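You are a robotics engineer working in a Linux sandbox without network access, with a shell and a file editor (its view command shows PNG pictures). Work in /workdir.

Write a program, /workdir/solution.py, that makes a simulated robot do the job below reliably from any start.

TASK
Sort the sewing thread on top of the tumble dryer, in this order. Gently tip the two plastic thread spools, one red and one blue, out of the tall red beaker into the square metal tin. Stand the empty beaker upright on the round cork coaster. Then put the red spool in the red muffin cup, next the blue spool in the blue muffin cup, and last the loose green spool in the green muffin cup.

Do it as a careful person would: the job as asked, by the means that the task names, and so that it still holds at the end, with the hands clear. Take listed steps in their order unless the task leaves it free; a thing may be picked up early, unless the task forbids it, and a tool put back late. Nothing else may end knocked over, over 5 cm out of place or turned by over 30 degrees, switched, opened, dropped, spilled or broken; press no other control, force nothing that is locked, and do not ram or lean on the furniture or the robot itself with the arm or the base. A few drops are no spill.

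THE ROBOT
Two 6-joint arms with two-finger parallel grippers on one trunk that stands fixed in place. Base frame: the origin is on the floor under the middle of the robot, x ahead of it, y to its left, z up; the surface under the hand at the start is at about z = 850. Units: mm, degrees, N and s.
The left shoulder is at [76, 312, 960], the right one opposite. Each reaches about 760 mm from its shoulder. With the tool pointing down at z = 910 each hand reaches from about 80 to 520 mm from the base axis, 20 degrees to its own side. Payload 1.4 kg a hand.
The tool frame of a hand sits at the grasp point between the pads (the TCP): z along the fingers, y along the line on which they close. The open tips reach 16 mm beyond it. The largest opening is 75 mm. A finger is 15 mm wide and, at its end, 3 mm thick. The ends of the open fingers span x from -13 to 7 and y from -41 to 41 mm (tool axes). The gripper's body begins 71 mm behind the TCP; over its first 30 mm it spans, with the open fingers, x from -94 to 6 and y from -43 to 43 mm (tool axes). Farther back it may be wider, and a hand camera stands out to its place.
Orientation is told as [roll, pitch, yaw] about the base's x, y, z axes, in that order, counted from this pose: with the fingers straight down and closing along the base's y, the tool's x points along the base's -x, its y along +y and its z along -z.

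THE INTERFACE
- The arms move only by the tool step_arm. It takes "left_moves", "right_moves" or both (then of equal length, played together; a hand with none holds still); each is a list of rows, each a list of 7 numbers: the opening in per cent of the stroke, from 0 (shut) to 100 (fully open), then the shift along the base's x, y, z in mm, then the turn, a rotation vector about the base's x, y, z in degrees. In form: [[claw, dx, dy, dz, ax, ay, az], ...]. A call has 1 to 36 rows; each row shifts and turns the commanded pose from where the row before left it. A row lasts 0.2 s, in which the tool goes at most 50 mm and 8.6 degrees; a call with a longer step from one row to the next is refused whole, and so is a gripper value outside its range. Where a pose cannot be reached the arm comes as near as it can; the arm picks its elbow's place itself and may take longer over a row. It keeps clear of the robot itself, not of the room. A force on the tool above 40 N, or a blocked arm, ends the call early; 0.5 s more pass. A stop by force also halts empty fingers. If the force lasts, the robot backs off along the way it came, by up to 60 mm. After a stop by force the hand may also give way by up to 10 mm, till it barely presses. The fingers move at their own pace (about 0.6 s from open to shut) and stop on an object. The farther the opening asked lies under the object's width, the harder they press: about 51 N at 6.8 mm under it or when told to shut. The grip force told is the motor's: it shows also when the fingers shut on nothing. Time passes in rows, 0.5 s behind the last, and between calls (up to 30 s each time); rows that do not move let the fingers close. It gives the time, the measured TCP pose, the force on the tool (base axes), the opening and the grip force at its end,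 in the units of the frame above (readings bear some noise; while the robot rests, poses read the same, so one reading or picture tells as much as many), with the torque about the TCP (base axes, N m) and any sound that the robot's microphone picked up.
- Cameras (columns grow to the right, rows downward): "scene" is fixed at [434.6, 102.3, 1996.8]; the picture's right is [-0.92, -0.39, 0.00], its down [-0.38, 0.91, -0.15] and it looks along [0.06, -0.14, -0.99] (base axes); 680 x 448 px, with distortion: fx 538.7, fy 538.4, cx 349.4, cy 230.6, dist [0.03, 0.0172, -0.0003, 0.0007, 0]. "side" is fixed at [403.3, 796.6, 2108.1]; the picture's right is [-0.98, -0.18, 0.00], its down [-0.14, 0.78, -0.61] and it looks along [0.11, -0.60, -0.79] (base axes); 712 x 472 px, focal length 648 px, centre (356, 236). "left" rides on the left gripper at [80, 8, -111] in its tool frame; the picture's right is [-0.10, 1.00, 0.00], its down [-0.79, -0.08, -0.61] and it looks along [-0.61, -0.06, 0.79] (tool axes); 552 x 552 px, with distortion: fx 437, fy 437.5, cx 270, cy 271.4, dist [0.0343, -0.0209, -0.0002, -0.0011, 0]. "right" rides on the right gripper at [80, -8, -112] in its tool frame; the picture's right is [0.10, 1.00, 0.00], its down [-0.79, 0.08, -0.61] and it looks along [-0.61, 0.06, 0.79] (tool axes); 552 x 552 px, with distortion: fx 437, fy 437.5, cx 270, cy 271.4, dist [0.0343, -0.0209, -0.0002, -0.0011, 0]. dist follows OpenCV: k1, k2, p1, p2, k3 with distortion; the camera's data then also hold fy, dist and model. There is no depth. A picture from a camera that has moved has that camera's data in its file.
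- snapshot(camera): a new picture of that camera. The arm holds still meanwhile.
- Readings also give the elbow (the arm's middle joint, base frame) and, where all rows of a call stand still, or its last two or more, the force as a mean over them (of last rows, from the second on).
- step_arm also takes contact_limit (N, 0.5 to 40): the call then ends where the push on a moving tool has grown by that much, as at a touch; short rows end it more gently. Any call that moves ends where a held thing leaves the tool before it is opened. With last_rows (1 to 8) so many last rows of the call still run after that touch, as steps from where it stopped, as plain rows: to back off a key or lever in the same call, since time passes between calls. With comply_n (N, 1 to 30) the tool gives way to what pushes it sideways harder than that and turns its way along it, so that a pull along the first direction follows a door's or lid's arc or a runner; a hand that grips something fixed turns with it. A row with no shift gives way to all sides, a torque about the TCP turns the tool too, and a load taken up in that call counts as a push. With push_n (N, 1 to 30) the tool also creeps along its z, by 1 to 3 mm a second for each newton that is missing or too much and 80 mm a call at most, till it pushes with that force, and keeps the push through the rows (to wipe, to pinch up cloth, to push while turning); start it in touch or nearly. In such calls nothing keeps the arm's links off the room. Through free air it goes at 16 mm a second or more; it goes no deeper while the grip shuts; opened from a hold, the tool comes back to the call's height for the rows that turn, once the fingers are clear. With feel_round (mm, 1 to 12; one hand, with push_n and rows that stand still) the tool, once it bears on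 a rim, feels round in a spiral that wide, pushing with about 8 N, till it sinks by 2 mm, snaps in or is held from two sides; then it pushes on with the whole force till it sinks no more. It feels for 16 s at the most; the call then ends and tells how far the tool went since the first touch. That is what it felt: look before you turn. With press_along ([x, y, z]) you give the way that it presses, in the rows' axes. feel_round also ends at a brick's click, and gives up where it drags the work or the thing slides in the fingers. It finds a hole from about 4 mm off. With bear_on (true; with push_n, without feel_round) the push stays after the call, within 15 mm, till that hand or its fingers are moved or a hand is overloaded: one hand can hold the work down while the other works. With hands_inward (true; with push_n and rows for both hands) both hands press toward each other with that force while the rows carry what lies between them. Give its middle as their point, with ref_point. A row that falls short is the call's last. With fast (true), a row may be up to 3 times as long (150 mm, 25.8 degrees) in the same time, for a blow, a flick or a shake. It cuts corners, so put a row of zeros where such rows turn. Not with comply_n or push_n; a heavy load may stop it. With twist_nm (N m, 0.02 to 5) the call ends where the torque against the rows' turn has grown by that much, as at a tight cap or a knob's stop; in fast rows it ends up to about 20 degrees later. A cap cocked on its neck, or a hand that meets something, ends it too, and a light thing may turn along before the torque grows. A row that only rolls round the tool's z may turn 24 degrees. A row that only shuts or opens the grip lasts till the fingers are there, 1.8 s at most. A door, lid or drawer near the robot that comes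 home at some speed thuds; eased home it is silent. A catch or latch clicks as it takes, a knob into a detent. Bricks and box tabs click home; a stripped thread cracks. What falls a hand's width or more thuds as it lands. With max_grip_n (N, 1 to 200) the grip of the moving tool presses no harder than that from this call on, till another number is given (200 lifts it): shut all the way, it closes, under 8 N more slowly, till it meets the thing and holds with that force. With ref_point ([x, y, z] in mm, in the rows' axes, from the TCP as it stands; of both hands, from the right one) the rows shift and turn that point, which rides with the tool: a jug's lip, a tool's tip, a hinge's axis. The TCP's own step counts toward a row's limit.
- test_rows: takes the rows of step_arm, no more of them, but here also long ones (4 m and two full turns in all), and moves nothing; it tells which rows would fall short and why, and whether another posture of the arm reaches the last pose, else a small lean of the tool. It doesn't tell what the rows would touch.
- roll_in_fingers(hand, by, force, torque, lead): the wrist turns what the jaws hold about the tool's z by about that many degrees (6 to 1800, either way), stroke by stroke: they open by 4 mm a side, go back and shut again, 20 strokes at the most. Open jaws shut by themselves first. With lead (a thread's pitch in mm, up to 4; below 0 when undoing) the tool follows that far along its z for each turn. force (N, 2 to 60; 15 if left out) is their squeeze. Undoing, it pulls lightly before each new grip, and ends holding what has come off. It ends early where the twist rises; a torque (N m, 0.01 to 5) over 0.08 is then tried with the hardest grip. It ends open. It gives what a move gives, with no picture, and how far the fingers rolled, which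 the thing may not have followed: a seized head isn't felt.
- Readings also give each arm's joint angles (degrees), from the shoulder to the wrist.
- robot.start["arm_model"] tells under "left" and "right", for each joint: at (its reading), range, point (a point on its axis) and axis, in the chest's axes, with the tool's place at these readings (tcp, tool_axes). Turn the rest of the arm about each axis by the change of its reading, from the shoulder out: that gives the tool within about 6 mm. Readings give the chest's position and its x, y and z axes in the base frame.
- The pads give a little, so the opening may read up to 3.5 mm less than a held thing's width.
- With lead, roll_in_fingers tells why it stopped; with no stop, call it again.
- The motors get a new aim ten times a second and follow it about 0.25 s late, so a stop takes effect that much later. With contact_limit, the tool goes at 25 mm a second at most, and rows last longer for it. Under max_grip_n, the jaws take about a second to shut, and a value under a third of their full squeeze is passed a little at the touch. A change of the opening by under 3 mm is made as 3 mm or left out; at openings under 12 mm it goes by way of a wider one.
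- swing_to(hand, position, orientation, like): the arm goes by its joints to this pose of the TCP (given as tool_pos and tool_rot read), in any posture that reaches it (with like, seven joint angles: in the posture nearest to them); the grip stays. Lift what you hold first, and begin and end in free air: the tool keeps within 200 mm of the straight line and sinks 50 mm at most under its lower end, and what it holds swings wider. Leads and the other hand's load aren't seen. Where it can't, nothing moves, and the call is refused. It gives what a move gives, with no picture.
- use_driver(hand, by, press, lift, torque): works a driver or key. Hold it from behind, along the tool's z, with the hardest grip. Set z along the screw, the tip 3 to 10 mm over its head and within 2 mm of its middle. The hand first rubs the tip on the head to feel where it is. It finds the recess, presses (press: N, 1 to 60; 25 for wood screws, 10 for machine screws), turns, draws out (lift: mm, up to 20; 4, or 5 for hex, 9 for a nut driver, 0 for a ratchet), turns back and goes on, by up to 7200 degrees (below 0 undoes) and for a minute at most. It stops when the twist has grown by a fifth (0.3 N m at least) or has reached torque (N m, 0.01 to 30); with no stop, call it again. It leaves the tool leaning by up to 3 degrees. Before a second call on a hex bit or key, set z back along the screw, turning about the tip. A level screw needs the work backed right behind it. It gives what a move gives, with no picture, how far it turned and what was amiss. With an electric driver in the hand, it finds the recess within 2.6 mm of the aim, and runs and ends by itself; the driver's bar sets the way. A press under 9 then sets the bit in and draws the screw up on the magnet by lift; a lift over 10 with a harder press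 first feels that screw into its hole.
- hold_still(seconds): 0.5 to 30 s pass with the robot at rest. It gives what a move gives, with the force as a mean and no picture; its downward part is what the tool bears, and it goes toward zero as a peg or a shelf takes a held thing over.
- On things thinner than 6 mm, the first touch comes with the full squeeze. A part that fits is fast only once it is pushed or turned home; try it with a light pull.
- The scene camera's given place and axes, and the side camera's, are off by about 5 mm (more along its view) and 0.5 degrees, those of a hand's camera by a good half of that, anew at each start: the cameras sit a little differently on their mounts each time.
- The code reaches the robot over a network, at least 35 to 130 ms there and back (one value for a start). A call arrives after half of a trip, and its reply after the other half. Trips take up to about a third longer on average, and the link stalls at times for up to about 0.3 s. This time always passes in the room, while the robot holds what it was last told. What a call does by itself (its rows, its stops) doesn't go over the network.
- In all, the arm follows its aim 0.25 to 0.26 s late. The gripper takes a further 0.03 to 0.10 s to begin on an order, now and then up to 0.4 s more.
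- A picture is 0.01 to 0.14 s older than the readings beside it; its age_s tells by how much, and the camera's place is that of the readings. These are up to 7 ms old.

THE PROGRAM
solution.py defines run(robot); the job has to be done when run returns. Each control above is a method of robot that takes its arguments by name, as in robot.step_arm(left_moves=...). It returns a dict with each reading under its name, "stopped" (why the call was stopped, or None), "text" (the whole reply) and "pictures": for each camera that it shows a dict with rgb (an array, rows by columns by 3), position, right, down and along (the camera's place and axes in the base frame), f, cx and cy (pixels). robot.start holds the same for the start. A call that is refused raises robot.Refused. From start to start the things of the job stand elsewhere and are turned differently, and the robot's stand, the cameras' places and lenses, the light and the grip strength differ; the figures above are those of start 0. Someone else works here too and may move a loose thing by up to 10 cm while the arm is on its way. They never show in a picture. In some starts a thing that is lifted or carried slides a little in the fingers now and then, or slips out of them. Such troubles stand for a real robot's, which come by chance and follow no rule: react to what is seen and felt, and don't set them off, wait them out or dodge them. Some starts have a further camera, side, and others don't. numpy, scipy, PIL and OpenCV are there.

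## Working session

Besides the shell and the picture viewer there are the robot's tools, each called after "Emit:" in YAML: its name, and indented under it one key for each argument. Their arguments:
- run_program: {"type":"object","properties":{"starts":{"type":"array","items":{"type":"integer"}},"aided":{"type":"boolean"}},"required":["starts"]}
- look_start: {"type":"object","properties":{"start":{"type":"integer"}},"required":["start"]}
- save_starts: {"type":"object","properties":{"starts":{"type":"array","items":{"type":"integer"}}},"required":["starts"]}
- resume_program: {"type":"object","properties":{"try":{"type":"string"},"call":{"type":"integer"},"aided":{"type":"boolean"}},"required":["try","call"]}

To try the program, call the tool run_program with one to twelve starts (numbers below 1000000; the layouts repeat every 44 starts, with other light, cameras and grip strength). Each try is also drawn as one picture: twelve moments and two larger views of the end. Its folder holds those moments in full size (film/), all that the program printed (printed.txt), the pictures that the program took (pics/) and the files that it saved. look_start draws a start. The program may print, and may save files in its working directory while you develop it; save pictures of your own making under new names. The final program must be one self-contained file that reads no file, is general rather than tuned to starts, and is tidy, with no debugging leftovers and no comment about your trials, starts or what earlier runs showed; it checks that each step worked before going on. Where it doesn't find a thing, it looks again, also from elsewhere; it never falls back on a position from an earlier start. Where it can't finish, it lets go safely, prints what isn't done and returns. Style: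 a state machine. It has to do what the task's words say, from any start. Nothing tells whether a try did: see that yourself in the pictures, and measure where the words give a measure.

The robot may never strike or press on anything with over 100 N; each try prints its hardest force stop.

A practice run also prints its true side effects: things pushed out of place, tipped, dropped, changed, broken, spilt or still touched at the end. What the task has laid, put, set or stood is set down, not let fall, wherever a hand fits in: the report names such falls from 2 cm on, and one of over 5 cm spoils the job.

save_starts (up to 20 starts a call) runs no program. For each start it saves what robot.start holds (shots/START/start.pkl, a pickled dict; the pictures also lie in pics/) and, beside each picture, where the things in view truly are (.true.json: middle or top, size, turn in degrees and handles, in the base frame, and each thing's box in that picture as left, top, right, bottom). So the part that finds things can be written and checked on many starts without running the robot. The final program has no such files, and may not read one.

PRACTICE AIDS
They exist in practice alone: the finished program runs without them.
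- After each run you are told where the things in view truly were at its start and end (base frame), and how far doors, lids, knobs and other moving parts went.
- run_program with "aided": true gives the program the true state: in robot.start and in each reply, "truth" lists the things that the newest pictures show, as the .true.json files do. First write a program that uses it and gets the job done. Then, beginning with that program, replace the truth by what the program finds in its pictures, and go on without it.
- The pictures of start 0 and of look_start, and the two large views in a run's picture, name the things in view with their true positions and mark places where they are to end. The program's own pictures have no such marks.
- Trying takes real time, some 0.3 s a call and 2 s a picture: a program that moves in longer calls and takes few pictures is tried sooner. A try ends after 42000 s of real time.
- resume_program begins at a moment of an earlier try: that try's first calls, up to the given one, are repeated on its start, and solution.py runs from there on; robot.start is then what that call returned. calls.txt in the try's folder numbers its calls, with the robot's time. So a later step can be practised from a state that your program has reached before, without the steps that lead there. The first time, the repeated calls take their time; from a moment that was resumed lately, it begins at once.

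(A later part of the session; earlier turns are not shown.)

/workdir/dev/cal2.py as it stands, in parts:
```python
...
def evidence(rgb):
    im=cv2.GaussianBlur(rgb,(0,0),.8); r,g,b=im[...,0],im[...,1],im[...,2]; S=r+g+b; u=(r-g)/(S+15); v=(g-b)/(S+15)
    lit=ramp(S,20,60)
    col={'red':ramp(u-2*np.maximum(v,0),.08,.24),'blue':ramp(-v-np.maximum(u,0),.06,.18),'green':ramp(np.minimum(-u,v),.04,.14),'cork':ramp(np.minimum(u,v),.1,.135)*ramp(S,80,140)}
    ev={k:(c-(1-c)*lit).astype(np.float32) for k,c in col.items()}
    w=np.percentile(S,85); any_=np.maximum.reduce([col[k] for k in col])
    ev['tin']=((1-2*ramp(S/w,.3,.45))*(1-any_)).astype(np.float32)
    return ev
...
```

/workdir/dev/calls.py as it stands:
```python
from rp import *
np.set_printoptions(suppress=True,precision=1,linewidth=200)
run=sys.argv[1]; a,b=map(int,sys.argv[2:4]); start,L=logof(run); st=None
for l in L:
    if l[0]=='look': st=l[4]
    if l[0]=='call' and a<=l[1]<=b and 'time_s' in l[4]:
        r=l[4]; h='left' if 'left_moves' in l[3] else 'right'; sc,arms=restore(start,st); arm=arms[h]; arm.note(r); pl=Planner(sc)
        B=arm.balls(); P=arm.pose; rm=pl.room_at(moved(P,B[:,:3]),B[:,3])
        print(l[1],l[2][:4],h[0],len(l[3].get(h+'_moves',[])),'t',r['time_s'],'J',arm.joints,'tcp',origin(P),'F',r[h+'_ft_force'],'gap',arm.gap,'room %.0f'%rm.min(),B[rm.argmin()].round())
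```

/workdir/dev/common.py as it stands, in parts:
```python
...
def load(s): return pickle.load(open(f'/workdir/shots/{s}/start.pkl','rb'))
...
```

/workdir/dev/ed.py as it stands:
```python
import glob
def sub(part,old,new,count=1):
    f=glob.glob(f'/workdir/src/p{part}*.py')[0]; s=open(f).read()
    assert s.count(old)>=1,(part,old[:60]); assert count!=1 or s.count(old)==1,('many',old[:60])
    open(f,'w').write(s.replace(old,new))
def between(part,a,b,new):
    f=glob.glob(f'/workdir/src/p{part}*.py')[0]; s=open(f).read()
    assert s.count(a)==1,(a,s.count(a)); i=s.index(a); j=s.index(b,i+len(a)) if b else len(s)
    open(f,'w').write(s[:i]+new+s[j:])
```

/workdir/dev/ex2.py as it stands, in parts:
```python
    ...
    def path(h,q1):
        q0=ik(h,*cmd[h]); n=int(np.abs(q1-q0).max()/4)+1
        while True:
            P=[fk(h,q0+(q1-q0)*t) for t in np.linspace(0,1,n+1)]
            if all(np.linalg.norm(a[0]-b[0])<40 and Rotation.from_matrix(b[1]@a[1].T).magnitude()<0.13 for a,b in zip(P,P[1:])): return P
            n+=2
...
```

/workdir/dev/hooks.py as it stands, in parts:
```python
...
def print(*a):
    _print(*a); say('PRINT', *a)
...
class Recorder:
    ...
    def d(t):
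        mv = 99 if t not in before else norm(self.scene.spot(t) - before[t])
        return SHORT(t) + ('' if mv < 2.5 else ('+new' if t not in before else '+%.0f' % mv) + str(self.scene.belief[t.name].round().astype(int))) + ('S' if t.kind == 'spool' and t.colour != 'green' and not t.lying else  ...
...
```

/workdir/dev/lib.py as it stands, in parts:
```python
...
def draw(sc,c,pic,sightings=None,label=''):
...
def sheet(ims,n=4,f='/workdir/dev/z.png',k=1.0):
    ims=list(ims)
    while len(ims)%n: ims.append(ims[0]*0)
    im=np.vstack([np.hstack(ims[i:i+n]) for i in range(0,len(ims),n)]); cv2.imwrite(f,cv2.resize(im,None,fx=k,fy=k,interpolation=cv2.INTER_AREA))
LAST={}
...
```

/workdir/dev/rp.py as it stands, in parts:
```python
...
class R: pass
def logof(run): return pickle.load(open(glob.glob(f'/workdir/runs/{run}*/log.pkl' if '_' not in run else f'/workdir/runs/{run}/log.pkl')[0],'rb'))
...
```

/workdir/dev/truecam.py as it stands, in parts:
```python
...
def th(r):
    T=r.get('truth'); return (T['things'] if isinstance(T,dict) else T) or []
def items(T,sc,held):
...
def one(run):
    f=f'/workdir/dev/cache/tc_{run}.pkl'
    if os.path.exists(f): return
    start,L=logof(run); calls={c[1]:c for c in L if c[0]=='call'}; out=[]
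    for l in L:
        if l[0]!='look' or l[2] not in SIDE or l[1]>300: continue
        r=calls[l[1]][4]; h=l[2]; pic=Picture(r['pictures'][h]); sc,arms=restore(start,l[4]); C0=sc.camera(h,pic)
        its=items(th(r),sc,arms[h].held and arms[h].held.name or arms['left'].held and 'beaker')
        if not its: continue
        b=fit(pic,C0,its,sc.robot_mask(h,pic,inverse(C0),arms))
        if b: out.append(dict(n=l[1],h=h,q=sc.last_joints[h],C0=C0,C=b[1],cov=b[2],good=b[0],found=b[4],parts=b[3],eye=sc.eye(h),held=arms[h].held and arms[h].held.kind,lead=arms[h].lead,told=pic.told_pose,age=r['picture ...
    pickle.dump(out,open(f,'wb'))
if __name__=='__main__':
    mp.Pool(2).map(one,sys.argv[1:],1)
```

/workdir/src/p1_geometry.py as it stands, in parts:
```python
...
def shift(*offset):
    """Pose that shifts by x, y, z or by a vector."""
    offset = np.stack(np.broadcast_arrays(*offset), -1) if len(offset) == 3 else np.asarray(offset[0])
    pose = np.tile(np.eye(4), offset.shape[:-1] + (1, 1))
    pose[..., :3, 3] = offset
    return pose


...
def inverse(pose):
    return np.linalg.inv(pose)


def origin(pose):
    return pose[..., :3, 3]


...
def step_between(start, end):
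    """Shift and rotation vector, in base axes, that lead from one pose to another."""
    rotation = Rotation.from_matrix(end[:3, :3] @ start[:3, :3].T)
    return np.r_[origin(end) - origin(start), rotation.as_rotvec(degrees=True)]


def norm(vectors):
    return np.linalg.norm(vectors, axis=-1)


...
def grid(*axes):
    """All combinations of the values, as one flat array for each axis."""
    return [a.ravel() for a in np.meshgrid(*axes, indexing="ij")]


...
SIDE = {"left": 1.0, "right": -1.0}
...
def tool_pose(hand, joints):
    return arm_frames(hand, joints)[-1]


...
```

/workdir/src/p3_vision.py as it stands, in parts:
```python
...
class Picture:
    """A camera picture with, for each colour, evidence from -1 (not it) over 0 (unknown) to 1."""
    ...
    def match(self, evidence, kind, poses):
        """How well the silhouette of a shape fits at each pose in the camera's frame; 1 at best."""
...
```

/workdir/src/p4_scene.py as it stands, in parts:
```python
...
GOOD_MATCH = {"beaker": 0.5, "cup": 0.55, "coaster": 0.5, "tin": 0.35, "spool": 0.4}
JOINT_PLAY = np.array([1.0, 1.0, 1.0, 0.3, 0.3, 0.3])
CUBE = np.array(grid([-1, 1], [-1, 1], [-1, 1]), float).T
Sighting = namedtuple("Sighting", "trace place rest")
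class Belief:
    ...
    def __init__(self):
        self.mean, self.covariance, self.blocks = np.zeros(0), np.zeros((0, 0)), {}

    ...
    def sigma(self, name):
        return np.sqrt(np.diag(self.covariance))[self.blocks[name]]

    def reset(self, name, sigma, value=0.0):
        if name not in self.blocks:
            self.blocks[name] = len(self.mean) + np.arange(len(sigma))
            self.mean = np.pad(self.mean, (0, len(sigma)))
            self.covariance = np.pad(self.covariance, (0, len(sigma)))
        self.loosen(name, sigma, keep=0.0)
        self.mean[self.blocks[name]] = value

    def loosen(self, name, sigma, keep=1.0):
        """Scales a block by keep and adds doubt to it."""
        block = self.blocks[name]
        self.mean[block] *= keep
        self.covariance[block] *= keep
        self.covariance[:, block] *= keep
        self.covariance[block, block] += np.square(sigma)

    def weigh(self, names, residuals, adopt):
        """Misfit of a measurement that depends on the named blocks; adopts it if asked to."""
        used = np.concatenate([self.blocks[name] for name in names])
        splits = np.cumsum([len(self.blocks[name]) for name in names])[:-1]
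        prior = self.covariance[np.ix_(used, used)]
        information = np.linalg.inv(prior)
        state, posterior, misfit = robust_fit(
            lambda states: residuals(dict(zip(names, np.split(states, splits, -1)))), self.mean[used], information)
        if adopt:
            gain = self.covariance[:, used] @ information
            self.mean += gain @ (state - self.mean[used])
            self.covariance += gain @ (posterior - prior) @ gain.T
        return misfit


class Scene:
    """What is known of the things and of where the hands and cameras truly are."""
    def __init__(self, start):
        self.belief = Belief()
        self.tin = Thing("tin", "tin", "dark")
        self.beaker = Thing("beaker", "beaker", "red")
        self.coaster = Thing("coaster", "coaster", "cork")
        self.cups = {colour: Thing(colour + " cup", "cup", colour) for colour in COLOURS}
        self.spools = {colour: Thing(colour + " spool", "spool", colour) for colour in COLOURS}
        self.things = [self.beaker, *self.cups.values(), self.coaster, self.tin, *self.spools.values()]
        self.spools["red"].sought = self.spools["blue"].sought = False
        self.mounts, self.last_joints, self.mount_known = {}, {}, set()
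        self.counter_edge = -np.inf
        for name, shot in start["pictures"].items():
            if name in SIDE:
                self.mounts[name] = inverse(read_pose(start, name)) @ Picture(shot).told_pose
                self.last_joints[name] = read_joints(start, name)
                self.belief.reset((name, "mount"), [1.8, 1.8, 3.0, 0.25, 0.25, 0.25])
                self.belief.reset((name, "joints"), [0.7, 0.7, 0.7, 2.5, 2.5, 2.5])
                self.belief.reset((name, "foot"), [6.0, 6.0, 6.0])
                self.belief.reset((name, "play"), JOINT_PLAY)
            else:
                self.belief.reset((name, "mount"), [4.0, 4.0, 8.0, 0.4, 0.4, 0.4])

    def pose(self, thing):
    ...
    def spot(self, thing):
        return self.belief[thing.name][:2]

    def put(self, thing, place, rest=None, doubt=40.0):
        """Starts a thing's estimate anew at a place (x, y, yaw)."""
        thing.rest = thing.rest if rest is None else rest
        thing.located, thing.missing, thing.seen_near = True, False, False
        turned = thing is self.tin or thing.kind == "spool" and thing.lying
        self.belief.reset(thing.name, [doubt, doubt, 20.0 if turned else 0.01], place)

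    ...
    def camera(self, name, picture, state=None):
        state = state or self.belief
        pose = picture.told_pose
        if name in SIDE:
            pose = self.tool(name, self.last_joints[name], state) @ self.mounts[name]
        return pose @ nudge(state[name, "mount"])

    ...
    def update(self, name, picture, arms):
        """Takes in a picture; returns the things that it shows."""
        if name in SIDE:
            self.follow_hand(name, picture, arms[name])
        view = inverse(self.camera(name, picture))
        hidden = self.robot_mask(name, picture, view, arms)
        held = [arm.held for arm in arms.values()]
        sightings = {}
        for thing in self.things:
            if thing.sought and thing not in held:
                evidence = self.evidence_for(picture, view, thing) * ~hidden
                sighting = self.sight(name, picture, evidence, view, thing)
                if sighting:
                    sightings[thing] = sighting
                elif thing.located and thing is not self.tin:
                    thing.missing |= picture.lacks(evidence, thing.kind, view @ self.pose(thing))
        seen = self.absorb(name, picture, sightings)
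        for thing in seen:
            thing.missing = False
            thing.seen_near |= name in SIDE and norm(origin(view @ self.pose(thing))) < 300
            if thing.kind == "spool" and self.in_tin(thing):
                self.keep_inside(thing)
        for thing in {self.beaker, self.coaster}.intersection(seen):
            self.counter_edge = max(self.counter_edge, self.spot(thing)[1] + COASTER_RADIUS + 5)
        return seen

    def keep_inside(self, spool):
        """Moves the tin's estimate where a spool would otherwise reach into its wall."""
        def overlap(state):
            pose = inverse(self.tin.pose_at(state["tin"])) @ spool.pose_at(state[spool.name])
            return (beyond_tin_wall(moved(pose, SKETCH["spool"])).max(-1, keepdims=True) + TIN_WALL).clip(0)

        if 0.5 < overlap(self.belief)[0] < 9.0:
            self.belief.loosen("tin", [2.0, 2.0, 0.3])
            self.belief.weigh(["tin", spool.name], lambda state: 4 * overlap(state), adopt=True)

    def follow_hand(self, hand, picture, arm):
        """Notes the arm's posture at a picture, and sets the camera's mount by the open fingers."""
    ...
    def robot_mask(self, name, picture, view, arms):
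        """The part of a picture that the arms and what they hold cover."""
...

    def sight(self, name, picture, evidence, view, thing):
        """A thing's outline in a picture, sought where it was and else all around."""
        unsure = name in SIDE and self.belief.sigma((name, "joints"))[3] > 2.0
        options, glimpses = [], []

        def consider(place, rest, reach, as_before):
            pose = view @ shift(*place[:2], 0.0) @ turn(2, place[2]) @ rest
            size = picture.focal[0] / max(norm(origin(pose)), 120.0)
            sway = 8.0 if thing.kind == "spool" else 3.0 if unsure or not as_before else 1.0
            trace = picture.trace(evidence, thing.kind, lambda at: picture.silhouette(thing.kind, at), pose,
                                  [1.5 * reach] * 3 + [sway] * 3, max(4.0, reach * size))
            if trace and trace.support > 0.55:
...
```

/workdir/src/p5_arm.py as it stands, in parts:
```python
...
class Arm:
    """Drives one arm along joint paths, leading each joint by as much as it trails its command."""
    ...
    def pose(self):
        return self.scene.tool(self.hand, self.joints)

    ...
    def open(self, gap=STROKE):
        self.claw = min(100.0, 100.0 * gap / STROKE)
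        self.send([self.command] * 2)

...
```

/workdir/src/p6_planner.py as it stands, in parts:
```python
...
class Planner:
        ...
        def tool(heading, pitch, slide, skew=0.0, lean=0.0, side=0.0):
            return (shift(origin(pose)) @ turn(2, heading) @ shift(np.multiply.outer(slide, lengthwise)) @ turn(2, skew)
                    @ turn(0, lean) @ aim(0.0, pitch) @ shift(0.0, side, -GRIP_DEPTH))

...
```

```bash
cd /workdir/dev; cat > seq.py <<'E'
"""Replay all looks of a run in order with the present code; report errors of tool-to-thing relations."""
from rp import *
from truecam import th
import multiprocessing as mp,os
def replay(run,upto=400,verbose=False,show=()):
    start,L=logof(run); calls={c[1]:c for c in L if c[0]=='call'}; r=R(); r.start=start; sc=Scene(start); arms={h:Arm(r,sc,h) for h in SIDE}
    for name in start['pictures']:
        if name not in SIDE: sc.update(name,Picture(start['pictures'][name]),arms)
    for h,a in arms.items(): sc.follow_hand(h,Picture(start['pictures'][h]),a)
    f=f'cache/tc_{run}.pkl'; TC={d['n']:d for d in pickle.load(open(f,'rb'))} if os.path.exists(f) else {}
    prev=None; out=[]; ims=[]
    for l in L:
        if l[0]!='look' or l[1]>upto: continue
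        st=l[3]; B=st['belief']
        if prev:
            for t in sc.things:
                a,b=prev['things'][t.name],st['things'][t.name]; P=prev['belief']
                if t.name in B['blocks'] and (t.name not in P['blocks'] or norm(P['mean'][P['blocks'][t.name]]-B['mean'][B['blocks'][t.name]])>1e-6 or b['located'] and not a['located']):
                    i=B['blocks'][t.name]; sc.put(t,B['mean'][i],b['rest'],np.sqrt(B['covariance'][i[0],i[0]]))
                if a['located'] and not b['located'] or a['sought']!=b['sought'] or a['hint'] is not b['hint'] and str(a['hint'])!=str(b['hint']): t.located,t.sought,t.hint=b['located'],b['sought'],b['hint']
        prev=l[4]
        for h,a in arms.items():
            a.__dict__.update(copy.deepcopy(l[4]['arms'][h])); a.held=next((t for t in sc.things if t.name==a.held),None)
        pic=Picture(calls[l[1]][4]['pictures'][l[2]]); before={t:sc.spot(t).copy() for t in sc.things if t.located}
        LAST['s']={}; seen=sc.update(l[2],pic,arms); odd=[t.name for t in LAST['s'] if t not in seen]
        if l[1] in show: ims.append(draw(sc,l[2],pic,LAST['s'],str(l[1])))
        T=th(calls[l[1]][4]); e=None; d=TC.get(l[1])
        cups=[t for t in sc.cups.values() if t.located]; tc=[t['centre'][:2] for t in th(start) if 'muffin' in t['name']]
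        off=np.r_[np.mean([sc.spot(c) for c in cups],0)-np.mean(tc,0),0] if len(cups)==3==len(tc) else np.zeros(3)
        if d and np.sqrt(np.diag(d['cov']))[3:].max()<.5 and d['good']>.65*d['found'] and d['good']>80:
            e=step_between(shift(off)@d['C']@inverse(d['eye']),sc.camera(l[2],pic)@inverse(d['eye']))
        mv=[(t.name,round(norm(sc.spot(t)-before[t]))) for t in seen if t in before and norm(sc.spot(t)-before[t])>6]
        out.append((l[1],l[2],e,odd,mv,[t.name for t in sc.things if t.missing],sc.last_joints[l[2]][2] if l[2] in SIDE else 99))
        if verbose: print(l[1],l[2],'J3 %.0f'%out[-1][-1],len(seen),e if e is not None else '',*(['odd',odd] if odd else []),*(['moved',mv] if mv else []),*(['MISS',out[-1][5]] if out[-1][5] else []))
    if ims: sheet(ims,min(3,len(ims)),k=.85 if len(ims)>2 else 1)
    if verbose: print({h:(sc.belief[h,'joints'],sc.belief[h,'foot']) for h in SIDE})
    return run,out
if __name__=='__main__':
    if sys.argv[1]=='-v': replay(sys.argv[2],int(sys.argv[3]),True,list(map(int,sys.argv[4:])))
    else:
        tot=[]
        for run,out in mp.Pool(2).map(replay,sys.argv[1:],1):
            ok=[o for o in out if o[-1]>30]; E=np.array([o[2] for o in ok if o[2] is not None and o[0]>9]).reshape(-1,6); tot.append(E)
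            print(run,len(ok),'pos q50/80',np.percentile(norm(E[:,:3]),[50,80]) if len(E) else '','z',np.percentile(np.abs(E[:,2]),[50,80]) if len(E) else '','odd',sum(len(o[3]) for o in ok),'moved',sum(len(o[4]) for o in ok),'missing',sum(len(o[5]) for o in ok))
        E=np.vstack(tot); print('all',np.percentile(np.abs(E),50,0),np.percentile(np.abs(E),85,0),'mean',E.mean(0))
E
time python3 seq.py $(ls ../runs | grep ^010)
```

```text
010_start1 35 pos q50/80 [1.2 2.6] z [0.9 2.1] odd 3 moved 3 missing 0
010_start11 92 pos q50/80 [3.8 9.4] z [1.7 7.7] odd 21 moved 35 missing 3
010_start13 42 pos q50/80 [2.4 5. ] z [0.8 1.5] odd 3 moved 2 missing 1
010_start16 37 pos q50/80 [2.5 4. ] z [0.7 1.9] odd 4 moved 0 missing 0
010_start20 54 pos q50/80 [2.1 3. ] z [1.2 2. ] odd 5 moved 4 missing 0
010_start24 131 pos q50/80 [2.6 4.2] z [1.1 2.7] odd 3 moved 15 missing 69
010_start34 52 pos q50/80 [2.7 4.6] z [1.  2.2] odd 7 moved 2 missing 2
010_start38 82 pos q50/80 [13.  13.5] z [8.7 9. ] odd 0 moved 15 missing 51
010_start5 34 pos q50/80 [1.2 1.7] z [0.3 0.8] odd 1 moved 0 missing 1
010_start6 112 pos q50/80 [2.6 4.2] z [1.  2.9] odd 3 moved 5 missing 74
all [1.5 1.  1.2 0.2 0.2 0.2] [4.2 3.1 4.3 0.8 0.7 0.6] mean [ 1.7  0.8  1.5  0.2 -0.4 -0.3]
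real	0m48.615s
user	1m33.010s
sys	0m2.467s
```

```bash
cd /workdir/dev; python3 - <<'E'
from ed import *
sub(4,'''JOINT_PLAY = np.array([1.0, 1.0, 1.0, 0.3, 0.3, 0.3])
''','''JOINT_PLAY = np.array([1.2, 1.2, 1.2, 0.4, 0.4, 0.3])
REST_POSTURE = np.array([0.0, 27.0, 93.0, 60.0, 90.0, 0.0])
''')
sub(4,'''    def weigh(self, names, residuals, adopt):''','''    def given(self, name, values):
        """The likeliest values of all blocks for each of some values of one."""
        block = self.blocks[name]
        states = self.mean + (values - self[name]) @ np.linalg.solve(self.covariance[np.ix_(block, block)], self.covariance[block])
        return {other: states[:, block] for other, block in self.blocks.items()}

    def weigh(self, names, residuals, adopt):''')
sub(4,'''                self.belief.reset((name, "joints"), [0.7, 0.7, 0.7, 2.5, 2.5, 2.5])
                self.belief.reset((name, "foot"), [6.0, 6.0, 6.0])
                self.belief.reset((name, "play"), JOINT_PLAY)
            else:
                self.belief.reset((name, "mount"), [4.0, 4.0, 8.0, 0.4, 0.4, 0.4])
''','''                self.doubt_arm(name)
            else:
                self.belief.reset((name, "mount"), [4.0, 4.0, 8.0, 0.4, 0.4, 0.4])

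    def doubt_arm(self, hand):
        """Sets up an arm's errors: degrees in the joints, yet few mm at the TCP in the rest posture."""
        self.belief.reset((hand, "joints"), [0.7, 0.7, 0.7, 3.0, 3.0, 3.0])
        self.belief.reset((hand, "foot"), [30.0, 30.0, 30.0])
        self.belief.reset((hand, "play"), JOINT_PLAY)
        self.belief.weigh([(hand, "joints"), (hand, "foot"), (hand, "play")], lambda state: origin(
            self.tool(hand, REST_POSTURE, state) - tool_pose(hand, REST_POSTURE)) / 3.0, adopt=True)
''')
sub(4,'''        view = inverse(self.camera(name, picture))
        hidden = self.robot_mask(name, picture, view, arms)
        held = [arm.held for arm in arms.values()]
        sightings = {}
''','''        hidden = self.robot_mask(name, picture, inverse(self.camera(name, picture)), arms)
        unsure = name in SIDE and self.belief.sigma((name, "joints"))[3] > 2.0
        if unsure:
            self.lock_on(name, picture, hidden)
        view = inverse(self.camera(name, picture))
        held = [arm.held for arm in arms.values()]
        sightings = {}
''')
sub(4,'''sighting = self.sight(name, picture, evidence, view, thing)''','''sighting = self.sight(name, picture, evidence, view, thing, unsure)''')
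sub(4,'''elif thing.located and thing is not self.tin:''','''elif thing.located and thing is not self.tin and not unsure:''')
sub(4,'''    def sight(self, name, picture, evidence, view, thing):
        """A thing's outline in a picture, sought where it was and else all around."""
        unsure = name in SIDE and self.belief.sigma((name, "joints"))[3] > 2.0
''','''    def sight(self, name, picture, evidence, view, thing, unsure):
        """A thing's outline in a picture, sought where it was and else all around."""
''')
sub(4,'''    def keep_inside(self, spool):''','''    def lock_on(self, hand, picture, hidden):
        """Finds a wrist's errors roughly, as those at which the known things fit its picture best."""
        errors = np.array(grid(*[[0.0]] * 3, *[np.arange(-9.0, 9.1, 1.5)] * 3)).T
        views = inverse(self.camera(hand, picture, self.belief.given((hand, "joints"), errors)))
        fit = sum(picture.match(picture.evidence[thing.colour] * ~hidden, thing.kind, views @ self.pose(thing)).clip(0.3) - 0.3
                  for thing in self.things if thing.located) - 0.002 * norm(errors) ** 2
        if fit.max() > 0.3:
            self.belief.weigh([(hand, "joints")], lambda state: (state[hand, "joints"] - errors[fit.argmax()])[:, 3:] / 2.0, adopt=True)

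    def keep_inside(self, spool):''')
E
time python3 seq.py $(ls ../runs | grep ^010); python3 seq.py -v 010_start38 60
```

```text
010_start1 35 pos q50/80 [1.4 2.7] z [1.  2.2] odd 2 moved 3 missing 0
010_start11 92 pos q50/80 [2.4 3. ] z [0.8 1.8] odd 8 moved 19 missing 2
010_start13 42 pos q50/80 [2.4 4.4] z [0.9 1.6] odd 3 moved 3 missing 1
010_start16 37 pos q50/80 [2.6 4.1] z [0.7 1.9] odd 6 moved 0 missing 0
010_start20 54 pos q50/80 [2.8 3.8] z [1.1 2.6] odd 1 moved 5 missing 0
010_start24 131 pos q50/80 [2.5 4.2] z [1.1 2.4] odd 4 moved 16 missing 67
010_start34 52 pos q50/80 [2.3 4.3] z [0.9 1.9] odd 7 moved 2 missing 1
010_start38 82 pos q50/80 [4.1 4.9] z [2.8 2.9] odd 0 moved 15 missing 0
010_start5 34 pos q50/80 [0.9 1.3] z [0.4 0.6] odd 1 moved 0 missing 0
010_start6 112 pos q50/80 [2.1 3.2] z [0.7 2.4] odd 2 moved 5 missing 74
all [1.1 0.9 0.9 0.2 0.2 0.2] [2.7 2.  2.7 0.4 0.5 0.4] mean [ 0.9  0.1  0.5 -0.   0.1 -0. ]
5 scene J3 99 7 
6 side J3 99 7 
7 left J3 105 3 [ 6.4  0.5 -1.  -0.1  0.1 -0.4]
8 right J3 105 1 [ 3.6  2.1  4.7 -1.6 -3.9 -1.1] moved [('tin', 89)]
9 scene J3 99 7  moved [('tin', 73)]
11 left J3 64 2 [ 1.6 -1.1 -0.8 -0.5 -0.3  0.3] moved [('tin', 11)]
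13 left J3 52 2 
15 left J3 81 1 
26 left J3 56 0 
28 left J3 82 1 
30 left J3 84 1 
37 scene J3 99 8 
42 scene J3 99 8 
43 side J3 99 8 
44 left J3 120 4 [ 5.5 -1.   4.3 -0.2  1.1 -0. ]
45 right J3 105 4 [-0.8  1.8 -3.   0.2 -0.3 -0.4]
46 scene J3 99 8  moved [('blue spool', 7)]
51 scene J3 99 8 
52 side J3 99 8 
53 left J3 120 4 [ 5.9 -0.8  1.7 -0.1  0.6 -0.2]
54 right J3 105 4 [ 0.6  1.4 -2.8  0.3 -0.2 -0.2] moved [('red spool', 31)]
55 scene J3 99 8  moved [('red spool', 27)]
60 scene J3 99 8 
{'left': (array([-0.3,  0.3, -0.1,  1.4, -1.4, -2.2]), array([ 4.9, -0.3,  1.5])), 'right': (array([ 0.2, -0.2,  0.1,  6. ,  1.1, -2.6]), array([24.1,  3.3, -7.6]))}
real	0m45.932s
user	1m28.011s
sys	0m1.903s
```

```bash
cd /workdir/dev; python3 seq.py -v 010_start38 45 8 45 | tail -3
```

```text
44 left J3 120 4 [ 5.5 -1.   4.3 -0.2  1.1 -0. ]
45 right J3 105 4 [-0.8  1.8 -3.   0.2 -0.3 -0.4]
{'left': (array([-0.3,  0.4, -0.1,  1.3, -1.4, -2.2]), array([ 5.6, -0.2,  2.8])), 'right': (array([ 0.2, -0.3,  0.1,  6. ,  1.2, -2.5]), array([23.5,  3.5, -8.2]))}
```

View /workdir/dev/z.png

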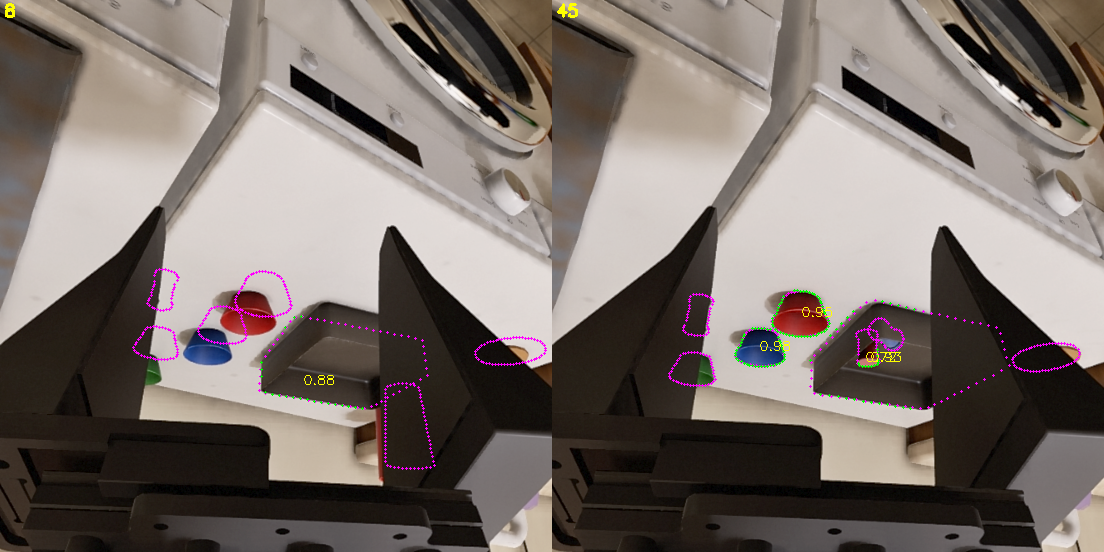

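```bash
cd /workdir/dev; python3 - <<'E'
from ed import *
between(4,'''    def lock_on(self''','''    def keep_inside''','''    def lock_on(self, hand, picture, hidden):
        """Finds a wrist's errors roughly, as those at which the known things fit its picture best."""
        fine = np.arange(-10.0, 10.1, 1.0)
        errors = np.array(grid([0.0], [0.0], [0.0], fine, fine, fine[::2])).T
        views = inverse(self.camera(hand, picture, self.belief.given((hand, "joints"), errors)))
        fit = sum(picture.match(picture.evidence[thing.colour] * ~hidden, thing.kind, views @ self.pose(thing)).clip(0.3) - 0.3
                  for thing in self.things if thing.located) - 0.002 * norm(errors) ** 2
        if fit.max() > 0.3:
            self.belief.weigh([(hand, "joints")], lambda state: 5 * (state[hand, "joints"] - errors[fit.argmax()])[:, 3:], adopt=True)
            self.belief.loosen((hand, "joints"), [0.0, 0.0, 0.0, 1.0, 1.0, 1.5])

''')
E
python3 seq.py -v 010_start38 45 | head -8; time python3 seq.py $(ls ../runs | grep ^010)
```

```text
5 scene J3 99 7 
6 side J3 99 7 
7 left J3 105 3 [ 6.9  1.9 -0.4 -0.3  0.3 -0.5]
8 right J3 105 3 [ 1.3  4.1 -1.1  0.1  0.  -0.5]
9 scene J3 99 7 
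11 left J3 64 2 [ 3.1 -0.7 -1.  -0.4 -0.4 -0.3]
13 left J3 52 2 
15 left J3 81 1 
010_start1 35 pos q50/80 [1.2 2.5] z [0.9 1.6] odd 4 moved 2 missing 0
010_start11 92 pos q50/80 [2.5 3.5] z [0.7 1.6] odd 12 moved 17 missing 5
010_start13 42 pos q50/80 [2.4 3.7] z [0.9 1.8] odd 2 moved 2 missing 1
010_start16 37 pos q50/80 [2.8 3.9] z [0.6 1.7] odd 6 moved 0 missing 0
010_start20 54 pos q50/80 [2.7 3.8] z [1.1 2.3] odd 2 moved 4 missing 0
010_start24 131 pos q50/80 [2.2 3.8] z [1.  2.3] odd 1 moved 12 missing 65
010_start34 52 pos q50/80 [2.5 4.4] z [1.2 1.9] odd 8 moved 2 missing 1
010_start38 82 pos q50/80 [4.8 5.8] z [1.6 2.3] odd 0 moved 15 missing 0
010_start5 34 pos q50/80 [1.  1.4] z [0.4 0.6] odd 1 moved 0 missing 0
010_start6 112 pos q50/80 [2.4 3.5] z [0.8 2.3] odd 4 moved 3 missing 74
all [1.3 0.9 0.9 0.2 0.2 0.2] [3.1 2.1 2.3 0.4 0.4 0.4] mean [ 1.1  0.   0.4  0.   0.1 -0. ]
real	0m45.554s
user	1m28.514s
sys	0m1.217s
```

```bash
cd /workdir; for s in 6 16 20; do echo "--- $s"; grep -B12 -m1 -E "Setback.*(in the way of the grip on the (red|blue)|missed the)" runs/010_start$s/dev.txt | cut -c1-150; done; grep -h -E " in\(" runs/010*/dev.txt | grep -v "gap None" | grep -v "gap 75" | cut -c1-140
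```

```text
--- 6
      true spool [530 -55 868] yaw 158.0 tilt 90
== take_spool #113 t=201.6
  #115 right: bea coa tin bs+13[529 -55  69] jump [1.4 0.  1.5] 
== free_spool #115 t=205.1
  #117 right: rc bc coa tin bs  
  #126 in(9) [517.3 -64.7 893.3] head 45 pitch 67 lean 12 gap 38 room 0.0 merit 13.3 miss [ 0.1 -0.7  0.2]
      true spool [530 -33 868] yaw 177.0 tilt 90
== take_spool #128 t=233.2
  #130 right: bea coa tin bs+10[529 -33  88]  
  #133 right: tin+3[586   5  12] bs+3[531 -31  87] jump [-2.  -1.  -1.1] 
  #135 right: bc tin bs+3[530 -33  88] jump [ 2.3 -1.1 -0.2] 
  #146 in(11) [527.2 -33.4 873.4] head 6 pitch 63 lean 0 gap 54 room 4.4 merit 1.0 miss [1.3 1.2 6.2]
PRINT Setback: something is in the way of the grip on the blue spool
--- 16
  #43 scene: rc bc gc tin rs bsS gs  
  #44 side: rc bc gc tin rs bsS gs  
      true beaker [461 300 921] yaw 78.0 tilt 1
  #50 in(6) [463.5 300.  919.8] head 10 pitch 27 lean 0 gap None room 11.7 merit 13.2 miss [ 0.3 -1.  -0.1]
  #54 left: bea tin  
  #56 left: bea rc gc tin rs+3[480  81  93]  
== take_spool #56 t=93.2
  #58 right: tin bs+5[486  32  64] jump [ 2.1 -9.   2.3] 
  #60 right: gc tin rs+5[482  76  82] bs jump [-0.4  2.8 -2.2] 
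  #63 right: bea tin rs bs jump [1.1 2.2 0.7] 
  #67 right: bea tin rs bs  
  #78 in(11) [480.1  73.3 873.2] head 91 pitch 56 lean 0 gap 46 room 8.0 merit 8.6 miss [1.5 0.  6.3]
PRINT Setback: something is in the way of the grip on the red spool
--- 20
== free_spool #108 t=176.7
  #110 right: tin bs  
  #119 in(8) [519.6  17.4 886.6] head 47 pitch 54 lean 0 gap 0.0 room 0.0 merit 13.9 miss [2.  1.8 8.6]
      true spool [559  34 868] yaw 31.0 tilt 90
== take_spool #121 t=200.7
  #123 right: tin  
  #125 right: bc tin  
  #127 right: tin bs+5[554  39 118]  
  #129 right: bea tin bs jump [-3.2 -1.1 -2.2] 
  #135 right: tin bs jump [ 1.9 -1.7 -0. ] 
  #147 in(12) [551.5  40.2 878.1] head 17 pitch 55 lean -10 gap 54 room 4.5 merit 1.0 miss [-2.1 -2.  -1.1]
  #148 close gap 42.6 force 14.2
PRINT Setback: the fingers missed the blue spool
  #64 in(9) [616.3 -22.4 882. ] head 64 pitch 45 lean -12 gap 38 room 0.0 merit 10.1 miss [16.9  7.  27.8]
  #80 in(6) [616.4  -8.4 882. ] head 52 pitch 45 lean -12 gap 38 room 0.0 merit 13.6 miss [2.3 0.3 0.7]
  #97 in(8) [602.3 -25.8 879.5] head 52 pitch 62 lean -20 gap 36 room 3.6 merit 1.2 miss [ 0.8  0.6 -0.3]
  #131 in(12) [511.4 -22.2 873.4] head 90 pitch 63 lean 0 gap 46 room 5.0 merit 8.4 miss [ 0.9 -0.6  0.7]
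  #158 in(7) [ 456.  -267.5  875.9] head 65 pitch 54 lean 0 gap 50 room 11.0 merit 10.8 miss [-0.2  0.4  0.3]
  #23 in(12) [599.8  22.1 892. ] head -72 pitch 34 lean 0 gap 30 room 13.0 merit 9.8 miss [-1.5  0.2 -2.9]
  #81 in(6) [543.6  13.1 886.6] head 70 pitch 46 lean 0 gap 38 room 0.0 merit 14.0 miss [3.5 2.5 8.7]
  #102 in(7) [608.6  50.6 876.9] head 39 pitch 41 lean -10 gap 54 room 3.7 merit 0.3 miss [ 3.  -1.  23.7]
  #134 in(8) [583.1   5.9 879.3] head -4 pitch 51 lean 20 gap 36 room 1.7 merit 0.5 miss [16.9 15.5 30.2]
  #162 in(12) [539.7  12.  884.5] head 58 pitch 54 lean 0 gap 0.0 room 0.0 merit 14.0 miss [1.7 1.2 6.7]
  #191 in(12) [578.2  -6.7 879.3] head -15 pitch 51 lean 20 gap 36 room 3.5 merit 0.5 miss [ 0.9 -0.1  5.6]
  #227 in(7) [572.5  -3.9 879.3] head -12 pitch 51 lean 20 gap 36 room 3.3 merit 2.3 miss [ 6.3  1.3 21.3]
  #256 in(12) [572.4  -1.6 871.9] head -16 pitch 42 lean 0 gap 46 room 2.4 merit 2.6 miss [-0.7 -0.2  4. ]
  #283 in(4) [504.6 -16.7 884.3] head 82 pitch 54 lean 0 gap 0.0 room 0.0 merit 13.4 miss [ 1.   1.6 12.2]
  #309 in(12) [550.9  -7.3 876.9] head 78 pitch 48 lean -10 gap 46 room 5.3 merit 6.0 miss [0.6 0.2 3. ]
  #347 in(11) [454.   -9.9 883.1] head -4 pitch 38 lean 0 gap 38 room 0.0 merit 7.4 miss [11.5  5.  22.5]
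  #382 in(10) [487.9 -45.4 878.4] head -3 pitch 68 lean -10 gap 54 room 0.1 merit -6.7 miss [1.3 2.6 5.4]
  #406 in(6) [419.6  22.4 892. ] head -56 pitch 64 lean 0 gap 30 room 13.0 merit 9.7 miss [0.5 1.  1. ]
  #429 in(10) [428.6 -46.7 873.9] head 34 pitch 84 lean 0 gap 54 room 5.4 merit 2.9 miss [1.1 1.2 2.2]
  #467 in(7) [ 376.3 -264.4  876.3] head 22 pitch 63 lean 0 gap 50 room 11.0 merit 10.2 miss [ 0.2 -0.3  0.5]
  #492 in(3) [353.1  31.5 892. ] head -55 pitch 64 lean 0 gap 30 room 8.4 merit 9.8 miss [-0.   0.5 -0.2]
  #18 in(8) [685.8 136.6 892. ] head -2 pitch 40 lean 0 gap 30 room 13.0 merit 6.9 miss [ 1.2 -0.1 -0.4]
  #93 in(8) [568.  -24.9 877.7] head 60 pitch 61 lean -10 gap 46 room 6.4 merit 6.2 miss [ 0.3 -0.5  4.6]
  #122 in(10) [529.4  22.7 879.9] head 65 pitch 54 lean 0 gap 50 room 11.0 merit 11.1 miss [ 0.3 -0.4 -0.1]
  #163 in(11) [ 534.1 -239.5  881.9] head 22 pitch 81 lean 0 gap 50 room 11.0 merit 6.0 miss [-1.3  0.  -0.3]
  #188 in(3) [495.6 138.3 892. ] head -1 pitch 46 lean 0 gap 30 room 13.0 merit 7.0 miss [-0.2  0.4  0.2]
  #78 in(11) [480.1  73.3 873.2] head 91 pitch 56 lean 0 gap 46 room 8.0 merit 8.6 miss [1.5 0.  6.3]
  #100 in(5) [480.3  74.4 873.2] head 90 pitch 56 lean 0 gap 46 room 8.0 merit 8.7 miss [-0.2 -1.6 -0.4]
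  #130 in(6) [479.1  32.4 877.7] head 39 pitch 68 lean -10 gap 46 room 5.9 merit 6.5 miss [-0.2 -0.1  3.2]
  #163 in(6) [ 443.6 -201.5  887. ] head 59 pitch 90 lean 0 gap 50 room 11.0 merit -6.3 miss [0.2 0.4 1.9]
  #84 in(7) [571.3  55.  872.7] head 52 pitch 49 lean 0 gap 46 room 6.3 merit 6.1 miss [0.4 0.1 0.9]
  #119 in(8) [519.6  17.4 886.6] head 47 pitch 54 lean 0 gap 0.0 room 0.0 merit 13.9 miss [2.  1.8 8.6]
  #147 in(12) [551.5  40.2 878.1] head 17 pitch 55 lean -10 gap 54 room 4.5 merit 1.0 miss [-2.1 -2.  -1.1]
  #176 in(10) [551.3  37.3 876.9] head 85 pitch 48 lean -10 gap 46 room 2.1 merit 0.3 miss [-1.7  0.5 -2.1]
  #207 in(8) [ 541.3 -181.7  875.9] head 89 pitch 54 lean 0 gap 50 room 11.0 merit 10.3 miss [ 2.8 -0.3  1.4]
  #109 in(12) [525.1 -46.2 886.3] head -25 pitch 38 lean 0 gap 38 room 0.0 merit 13.8 miss [2.6 1.4 6.6]
  #125 in(7) [547.4 -75.7 890.3] head 70 pitch 63 lean 0 gap 38 room 0.9 merit 5.1 miss [0.1 0.8 3.4]
  #171 in(8) [585.1 -10.2 877.4] head -1 pitch 55 lean 10 gap 46 room 7.8 merit 7.7 miss [0.7 0.1 2.5]
  #199 in(10) [503.5 -30.2 873.5] head 56 pitch 70 lean 0 gap 46 room 6.5 merit 8.4 miss [ 0.8 -1.2  0.2]
  #229 in(7) [ 540.1 -307.9  884.5] head 75 pitch 36 lean 0 gap 50 room 11.0 merit -0.1 miss [ 0.6  0.5 -0.9]
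  #22 in(8) [622.5   1.  892. ] head -15 pitch 40 lean 0 gap 30 room 10.1 merit 7.9 miss [-0.4 -0.2  1.7]
  #115 in(8) [545.4  30.1 879.9] head 64 pitch 54 lean 0 gap 50 room 11.0 merit 10.7 miss [ 0.3 -0.2  2.5]
  #142 in(5) [514.6  83.4 879.9] head 55 pitch 54 lean 0 gap 50 room 8.0 merit 10.9 miss [-0.6 -2.2 -2.1]
  #184 in(12) [ 534.4 -204.4  886.9] head 26 pitch 81 lean 0 gap 50 room 11.0 merit -9.4 miss [-8.2 -1.6 -2.4]
  #220 in(6) [449.1 -21.6 892. ] head -15 pitch 46 lean 0 gap 30 room 13.0 merit 7.9 miss [-0.1 -0.3  0. ]
  #69 in(12) [569.6 -33.4 879.9] head -3 pitch 54 lean 0 gap 50 room 9.7 merit 10.6 miss [ 1.3 -1.4  2.7]
  #95 in(5) [547.2 -83.  876.4] head 27 pitch 80 lean -10 gap 46 room 5.8 merit 6.8 miss [-1.9 -1.  -2. ]
  #127 in(7) [ 411.1 -275.6  875.9] head 64 pitch 54 lean 0 gap 50 room 11.0 merit 10.7 miss [0.6 0.4 0.8]
  #65 in(10) [ 566.  -111.7  890.7] head 12 pitch 46 lean 0 gap 38 room 0.0 merit 11.3 miss [4.8 1.8 6.6]
  #79 in(8) [571.7 -64.8 876.8] head 45 pitch 61 lean -10 gap 36 room 1.0 merit 1.7 miss [1.  0.8 0.9]
  #111 in(8) [519.1 -70.7 894.3] head 44 pitch 67 lean 12 gap 38 room 0.0 merit 12.6 miss [0.8 1.  3.4]
  #126 in(9) [517.3 -64.7 893.3] head 45 pitch 67 lean 12 gap 38 room 0.0 merit 13.3 miss [ 0.1 -0.7  0.2]
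  #146 in(11) [527.2 -33.4 873.4] head 6 pitch 63 lean 0 gap 54 room 4.4 merit 1.0 miss [1.3 1.2 6.2]
  #175 in(10) [534.9 -34.8 873.4] head 76 pitch 63 lean 0 gap 36 room 0.4 merit 2.0 miss [-1.  -1.9 -2.1]
  #207 in(8) [ 493.2 -313.6  884.5] head 59 pitch 36 lean 0 gap 50 room 11.0 merit 6.3 miss [1.6 0.3 0. ]
```

```bash
cd /workdir/dev; cat cmds.py; python3 calls.py 010_start16 68 79 | cut -c1-125; python3 calls.py 010_start6 136 147 | cut -c1-125; python3 calls.py 010_start20 111 121 | cut -c1-125
```

```text
from rp import *
import re
np.set_printoptions(suppress=True,precision=1,linewidth=200)
run=sys.argv[1]; h=sys.argv[2]; a,b=map(int,sys.argv[3:5]); start,L=logof(run)
cmd=read_pose(start,h)
for l in L:
    if l[0]=='look' and a-3<=l[1]<=b and l[2]==h: A=l[4]['arms'][h]; print('trail',A['trail'][1],A['trail'][-1],'lead',A['lead'])
    if l[0]!='call': continue
    _,n,name,kw,r=l
    for row in kw.get(h+'_moves',[]):
        t=nudge(np.array(row[1:])); cmd=cmd.copy(); cmd[:3,:3]=t[:3,:3]@cmd[:3,:3]; cmd[:3,3]+=t[:3,3]
        if a<=n<=b: print('   ',n,origin(cmd),solve_joints(h,cmd)[0])
    if r.get('stopped') and h+'_moves' in kw: cmd=read_pose(r,h)
    if a<=n<=b and 'time_s' in r: print(n,'read',origin(read_pose(r,h)),read_joints(r,h),r['time_s'])
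68 step r 8 t 113.8 J [ 35.2  61.7  26.6  71.4  61.8 -47.7] tcp [487.4  61.8 921.1] F [-5.1, -3.7, -0.8] gap 46.0 room 25 [ 7
69 step r 3 t 115.0 J [ 35.3  63.7  24.6  72.5  61.9 -48. ] tcp [487.2  62.  912.5] F [0.9, -0.1, 0.9] gap 46.0 room 18 [ 7. 
70 step r 3 t 116.3 J [ 35.4  62.8  23.3  73.5  61.7 -48. ] tcp [486.2  63.6 926.5] F [5.7, 3.0, 1.4] gap 46.0 room 30 [  7. 
71 step r 4 t 117.7 J [ 35.2  62.6  24.7  72.4  61.8 -48. ] tcp [488.7  61.8 922.5] F [7.9, 6.4, 1.0] gap 46.0 room 26 [ 7. 2
72 step r 3 t 118.8 J [ 35.5  62.7  25.8  71.6  61.9 -47.9] tcp [486.9  63.7 916.1] F [7.4, 3.6, 1.8] gap 46.0 room 21 [ 7. 2
73 step r 6 t 120.6 J [ 36.1  57.3  41.8  60.8  62.  -47.4] tcp [479.6  65.7 891.8] F [7.3, 3.1, 1.2] gap 46.0 room 9 [  7. -
74 step r 3 t 121.8 J [ 36.   57.4  41.5  61.1  62.1 -47.1] tcp [479.9  64.9 892. ] F [-4.4, -1.2, -1.7] gap 46.0 room 10 [  
75 step r 3 t 123.0 J [ 36.1  57.4  41.5  60.7  62.3 -47.1] tcp [480.9  66.3 892.8] F [3.5, 2.3, 1.0] gap 46.0 room 10 [ 7. 2
76 step r 3 t 124.2 J [ 36.1  57.5  40.9  61.6  62.2 -47.1] tcp [479.7  65.3 894.2] F [-4.8, -3.0, -1.4] gap 46.0 room 10 [  
77 step r 6 t 125.9 J [ 36.7  57.8  42.7  57.7  62.5 -46.3] tcp [482.6  73.8 884.9] F [0.3, -0.5, 2.0] gap 46.0 room 6 [ 7. 2
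78 step r 4 t 127.3 J [ 36.6  58.5  42.5  58.   62.3 -46.5] tcp [481.6  73.3 879.4] F [2.6, 1.4, 0.1] gap 46.0 room 8 [-4. 23
79 hold r 0 t 128.4 J [ 36.6  58.5  42.5  58.   62.3 -46.5] tcp [481.8  73.1 879.4] F [-1.8, -1.2, 0.7] gap 46.0 room 7 [-4. 
136 step r 16 t 250.2 J [ 32.2  50.6  44.4  57.1 101.1  22.8] tcp [533.4 -28.6 928. ] F [2.0, 2.3, 2.9] gap 54.0 room 30 [  7
137 step r 3 t 251.5 J [ 32.1  51.4  45.9  56.3 100.7  22.5] tcp [531.2 -30.  913.3] F [-2.2, -1.8, 0.5] gap 54.0 room 15 [  
138 step r 4 t 253.0 J [ 31.9  52.8  43.   58.6 100.6  22.4] tcp [531.6 -31.1 914.2] F [-4.9, -2.7, -1.3] gap 54.0 room 17 [ 
139 step r 4 t 254.4 J [ 32.   51.8  43.2  58.  100.5  22.8] tcp [533.  -28.1 922.8] F [6.8, 4.7, 1.0] gap 54.0 room 24 [  7.
140 step r 7 t 256.5 J [ 31.9  47.5  57.2  47.6 100.6  22.3] tcp [528.1 -33.6 896.4] F [6.4, 4.4, 0.9] gap 54.0 room 6 [ 7. 2
141 step r 3 t 257.8 J [ 32.2  47.5  57.7  47.7 100.7  22.6] tcp [525.  -32.6 893.5] F [0.7, 1.5, 1.7] gap 54.0 room 5 [ -4. 
142 step r 3 t 259.0 J [ 31.9  48.   56.7  48.6 100.2  22.3] tcp [525.5 -34.2 893.4] F [-11.6, -6.5, -1.2] gap 54.0 room 5 [ 
143 step r 3 t 260.2 J [ 32.   48.2  56.8  47.8 100.8  22.4] tcp [527.7 -33.  891.7] F [3.1, 1.5, 0.7] gap 54.0 room 6 [  0. 
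144 step r 3 t 261.5 J [ 31.9  48.   56.2  48.8 100.6  22.4] tcp [527.  -34.3 895.6] F [3.1, 2.3, -1.2] gap 54.0 room 6 [ 7. 
145 step r 6 t 263.4 J [ 31.9  48.5  59.5  44.8 100.5  22.4] tcp [528.4 -33.3 877.6] F [5.2, 3.9, 2.1] gap 54.0 room 5 [ -7. 
146 step r 3 t 264.6 J [ 32.   48.5  59.   45.2 100.5  22.5] tcp [528.4 -32.2 879.6] F [4.8, 3.6, -0.2] gap 54.0 room 4 [ -7.
147 hold r 0 t 265.8 J [ 31.9  48.5  59.   45.1 100.5  22.5] tcp [528.6 -32.3 879.8] F [4.6, 2.9, 0.8] gap 54.0 room 4 [ -7. 
111 step r 2 t 184.2 J [ 33.1  34.6  65.2  41.6  82.5 -15.6] tcp [498.2   1.4 974.3] F [-6.4, -3.2, -2.7] gap 12.6 room 30 [ 
112 step r 11 t 187.0 J [ 33.3  45.   58.6  38.4  82.1 -15.2] tcp [525.3  22.6 925.9] F [-2.9, -3.4, 0.8] gap 0.0 room 28 [ 7
113 step r 6 t 188.8 J [ 33.2  44.3  65.7  33.1  82.7 -15.2] tcp [520.   15.7 898.6] F [6.7, 4.0, -0.3] gap 0.0 room 6 [ 4. -
114 step r 3 t 190.1 J [ 33.4  42.9  67.7  31.3  82.4 -15.3] tcp [517.9  17.7 901.7] F [9.9, 6.8, 0.8] gap 0.0 room 9 [ 4. -3
115 step r 3 t 191.3 J [ 33.1  43.5  66.2  31.8  82.2 -15.3] tcp [522.5  18.7 905. ] F [-7.3, -4.0, -1.2] gap 0.0 room 9 [ 7.
116 step r 3 t 192.6 J [ 33.4  43.2  67.6  31.   82.4 -15.2] tcp [518.6  18.7 900.4] F [-1.1, -0.6, -1.0] gap 0.0 room 7 [ 4.
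117 step r 3 t 193.8 J [ 33.2  43.3  67.4  31.3  82.3 -15.3] tcp [519.4  16.5 900.1] F [-4.0, -1.8, -0.7] gap 0.0 room 7 [ 4.
118 step r 4 t 195.2 J [ 33.2  44.2  67.5  28.5  82.4 -15.3] tcp [527.   22.2 896.1] F [3.8, 3.4, 4.4] gap 0.0 room 1 [ 7. -3
119 step r 4 t 196.6 J [ 33.2  43.4  68.7  29.   82.3 -15.2] tcp [521.6  19.2 895.2] F [5.6, 4.1, 1.4] gap 0.0 room 2 [ 4. -3
120 step r 9 t 199.0 J [ 33.4  51.2  54.7  34.5  82.5 -15.1] tcp [546.2  35.8 897.7] F [-6.2, -5.0, 0.4] gap 0.0 room 7 [ 7. 
121 step r 5 t 200.7 J [ 33.2  51.8  48.   41.9  82.4 -15.4] tcp [544.2  32.9 919.1] F [-7.1, -4.7, -1.4] gap 0.0 room 23 [ 7
```

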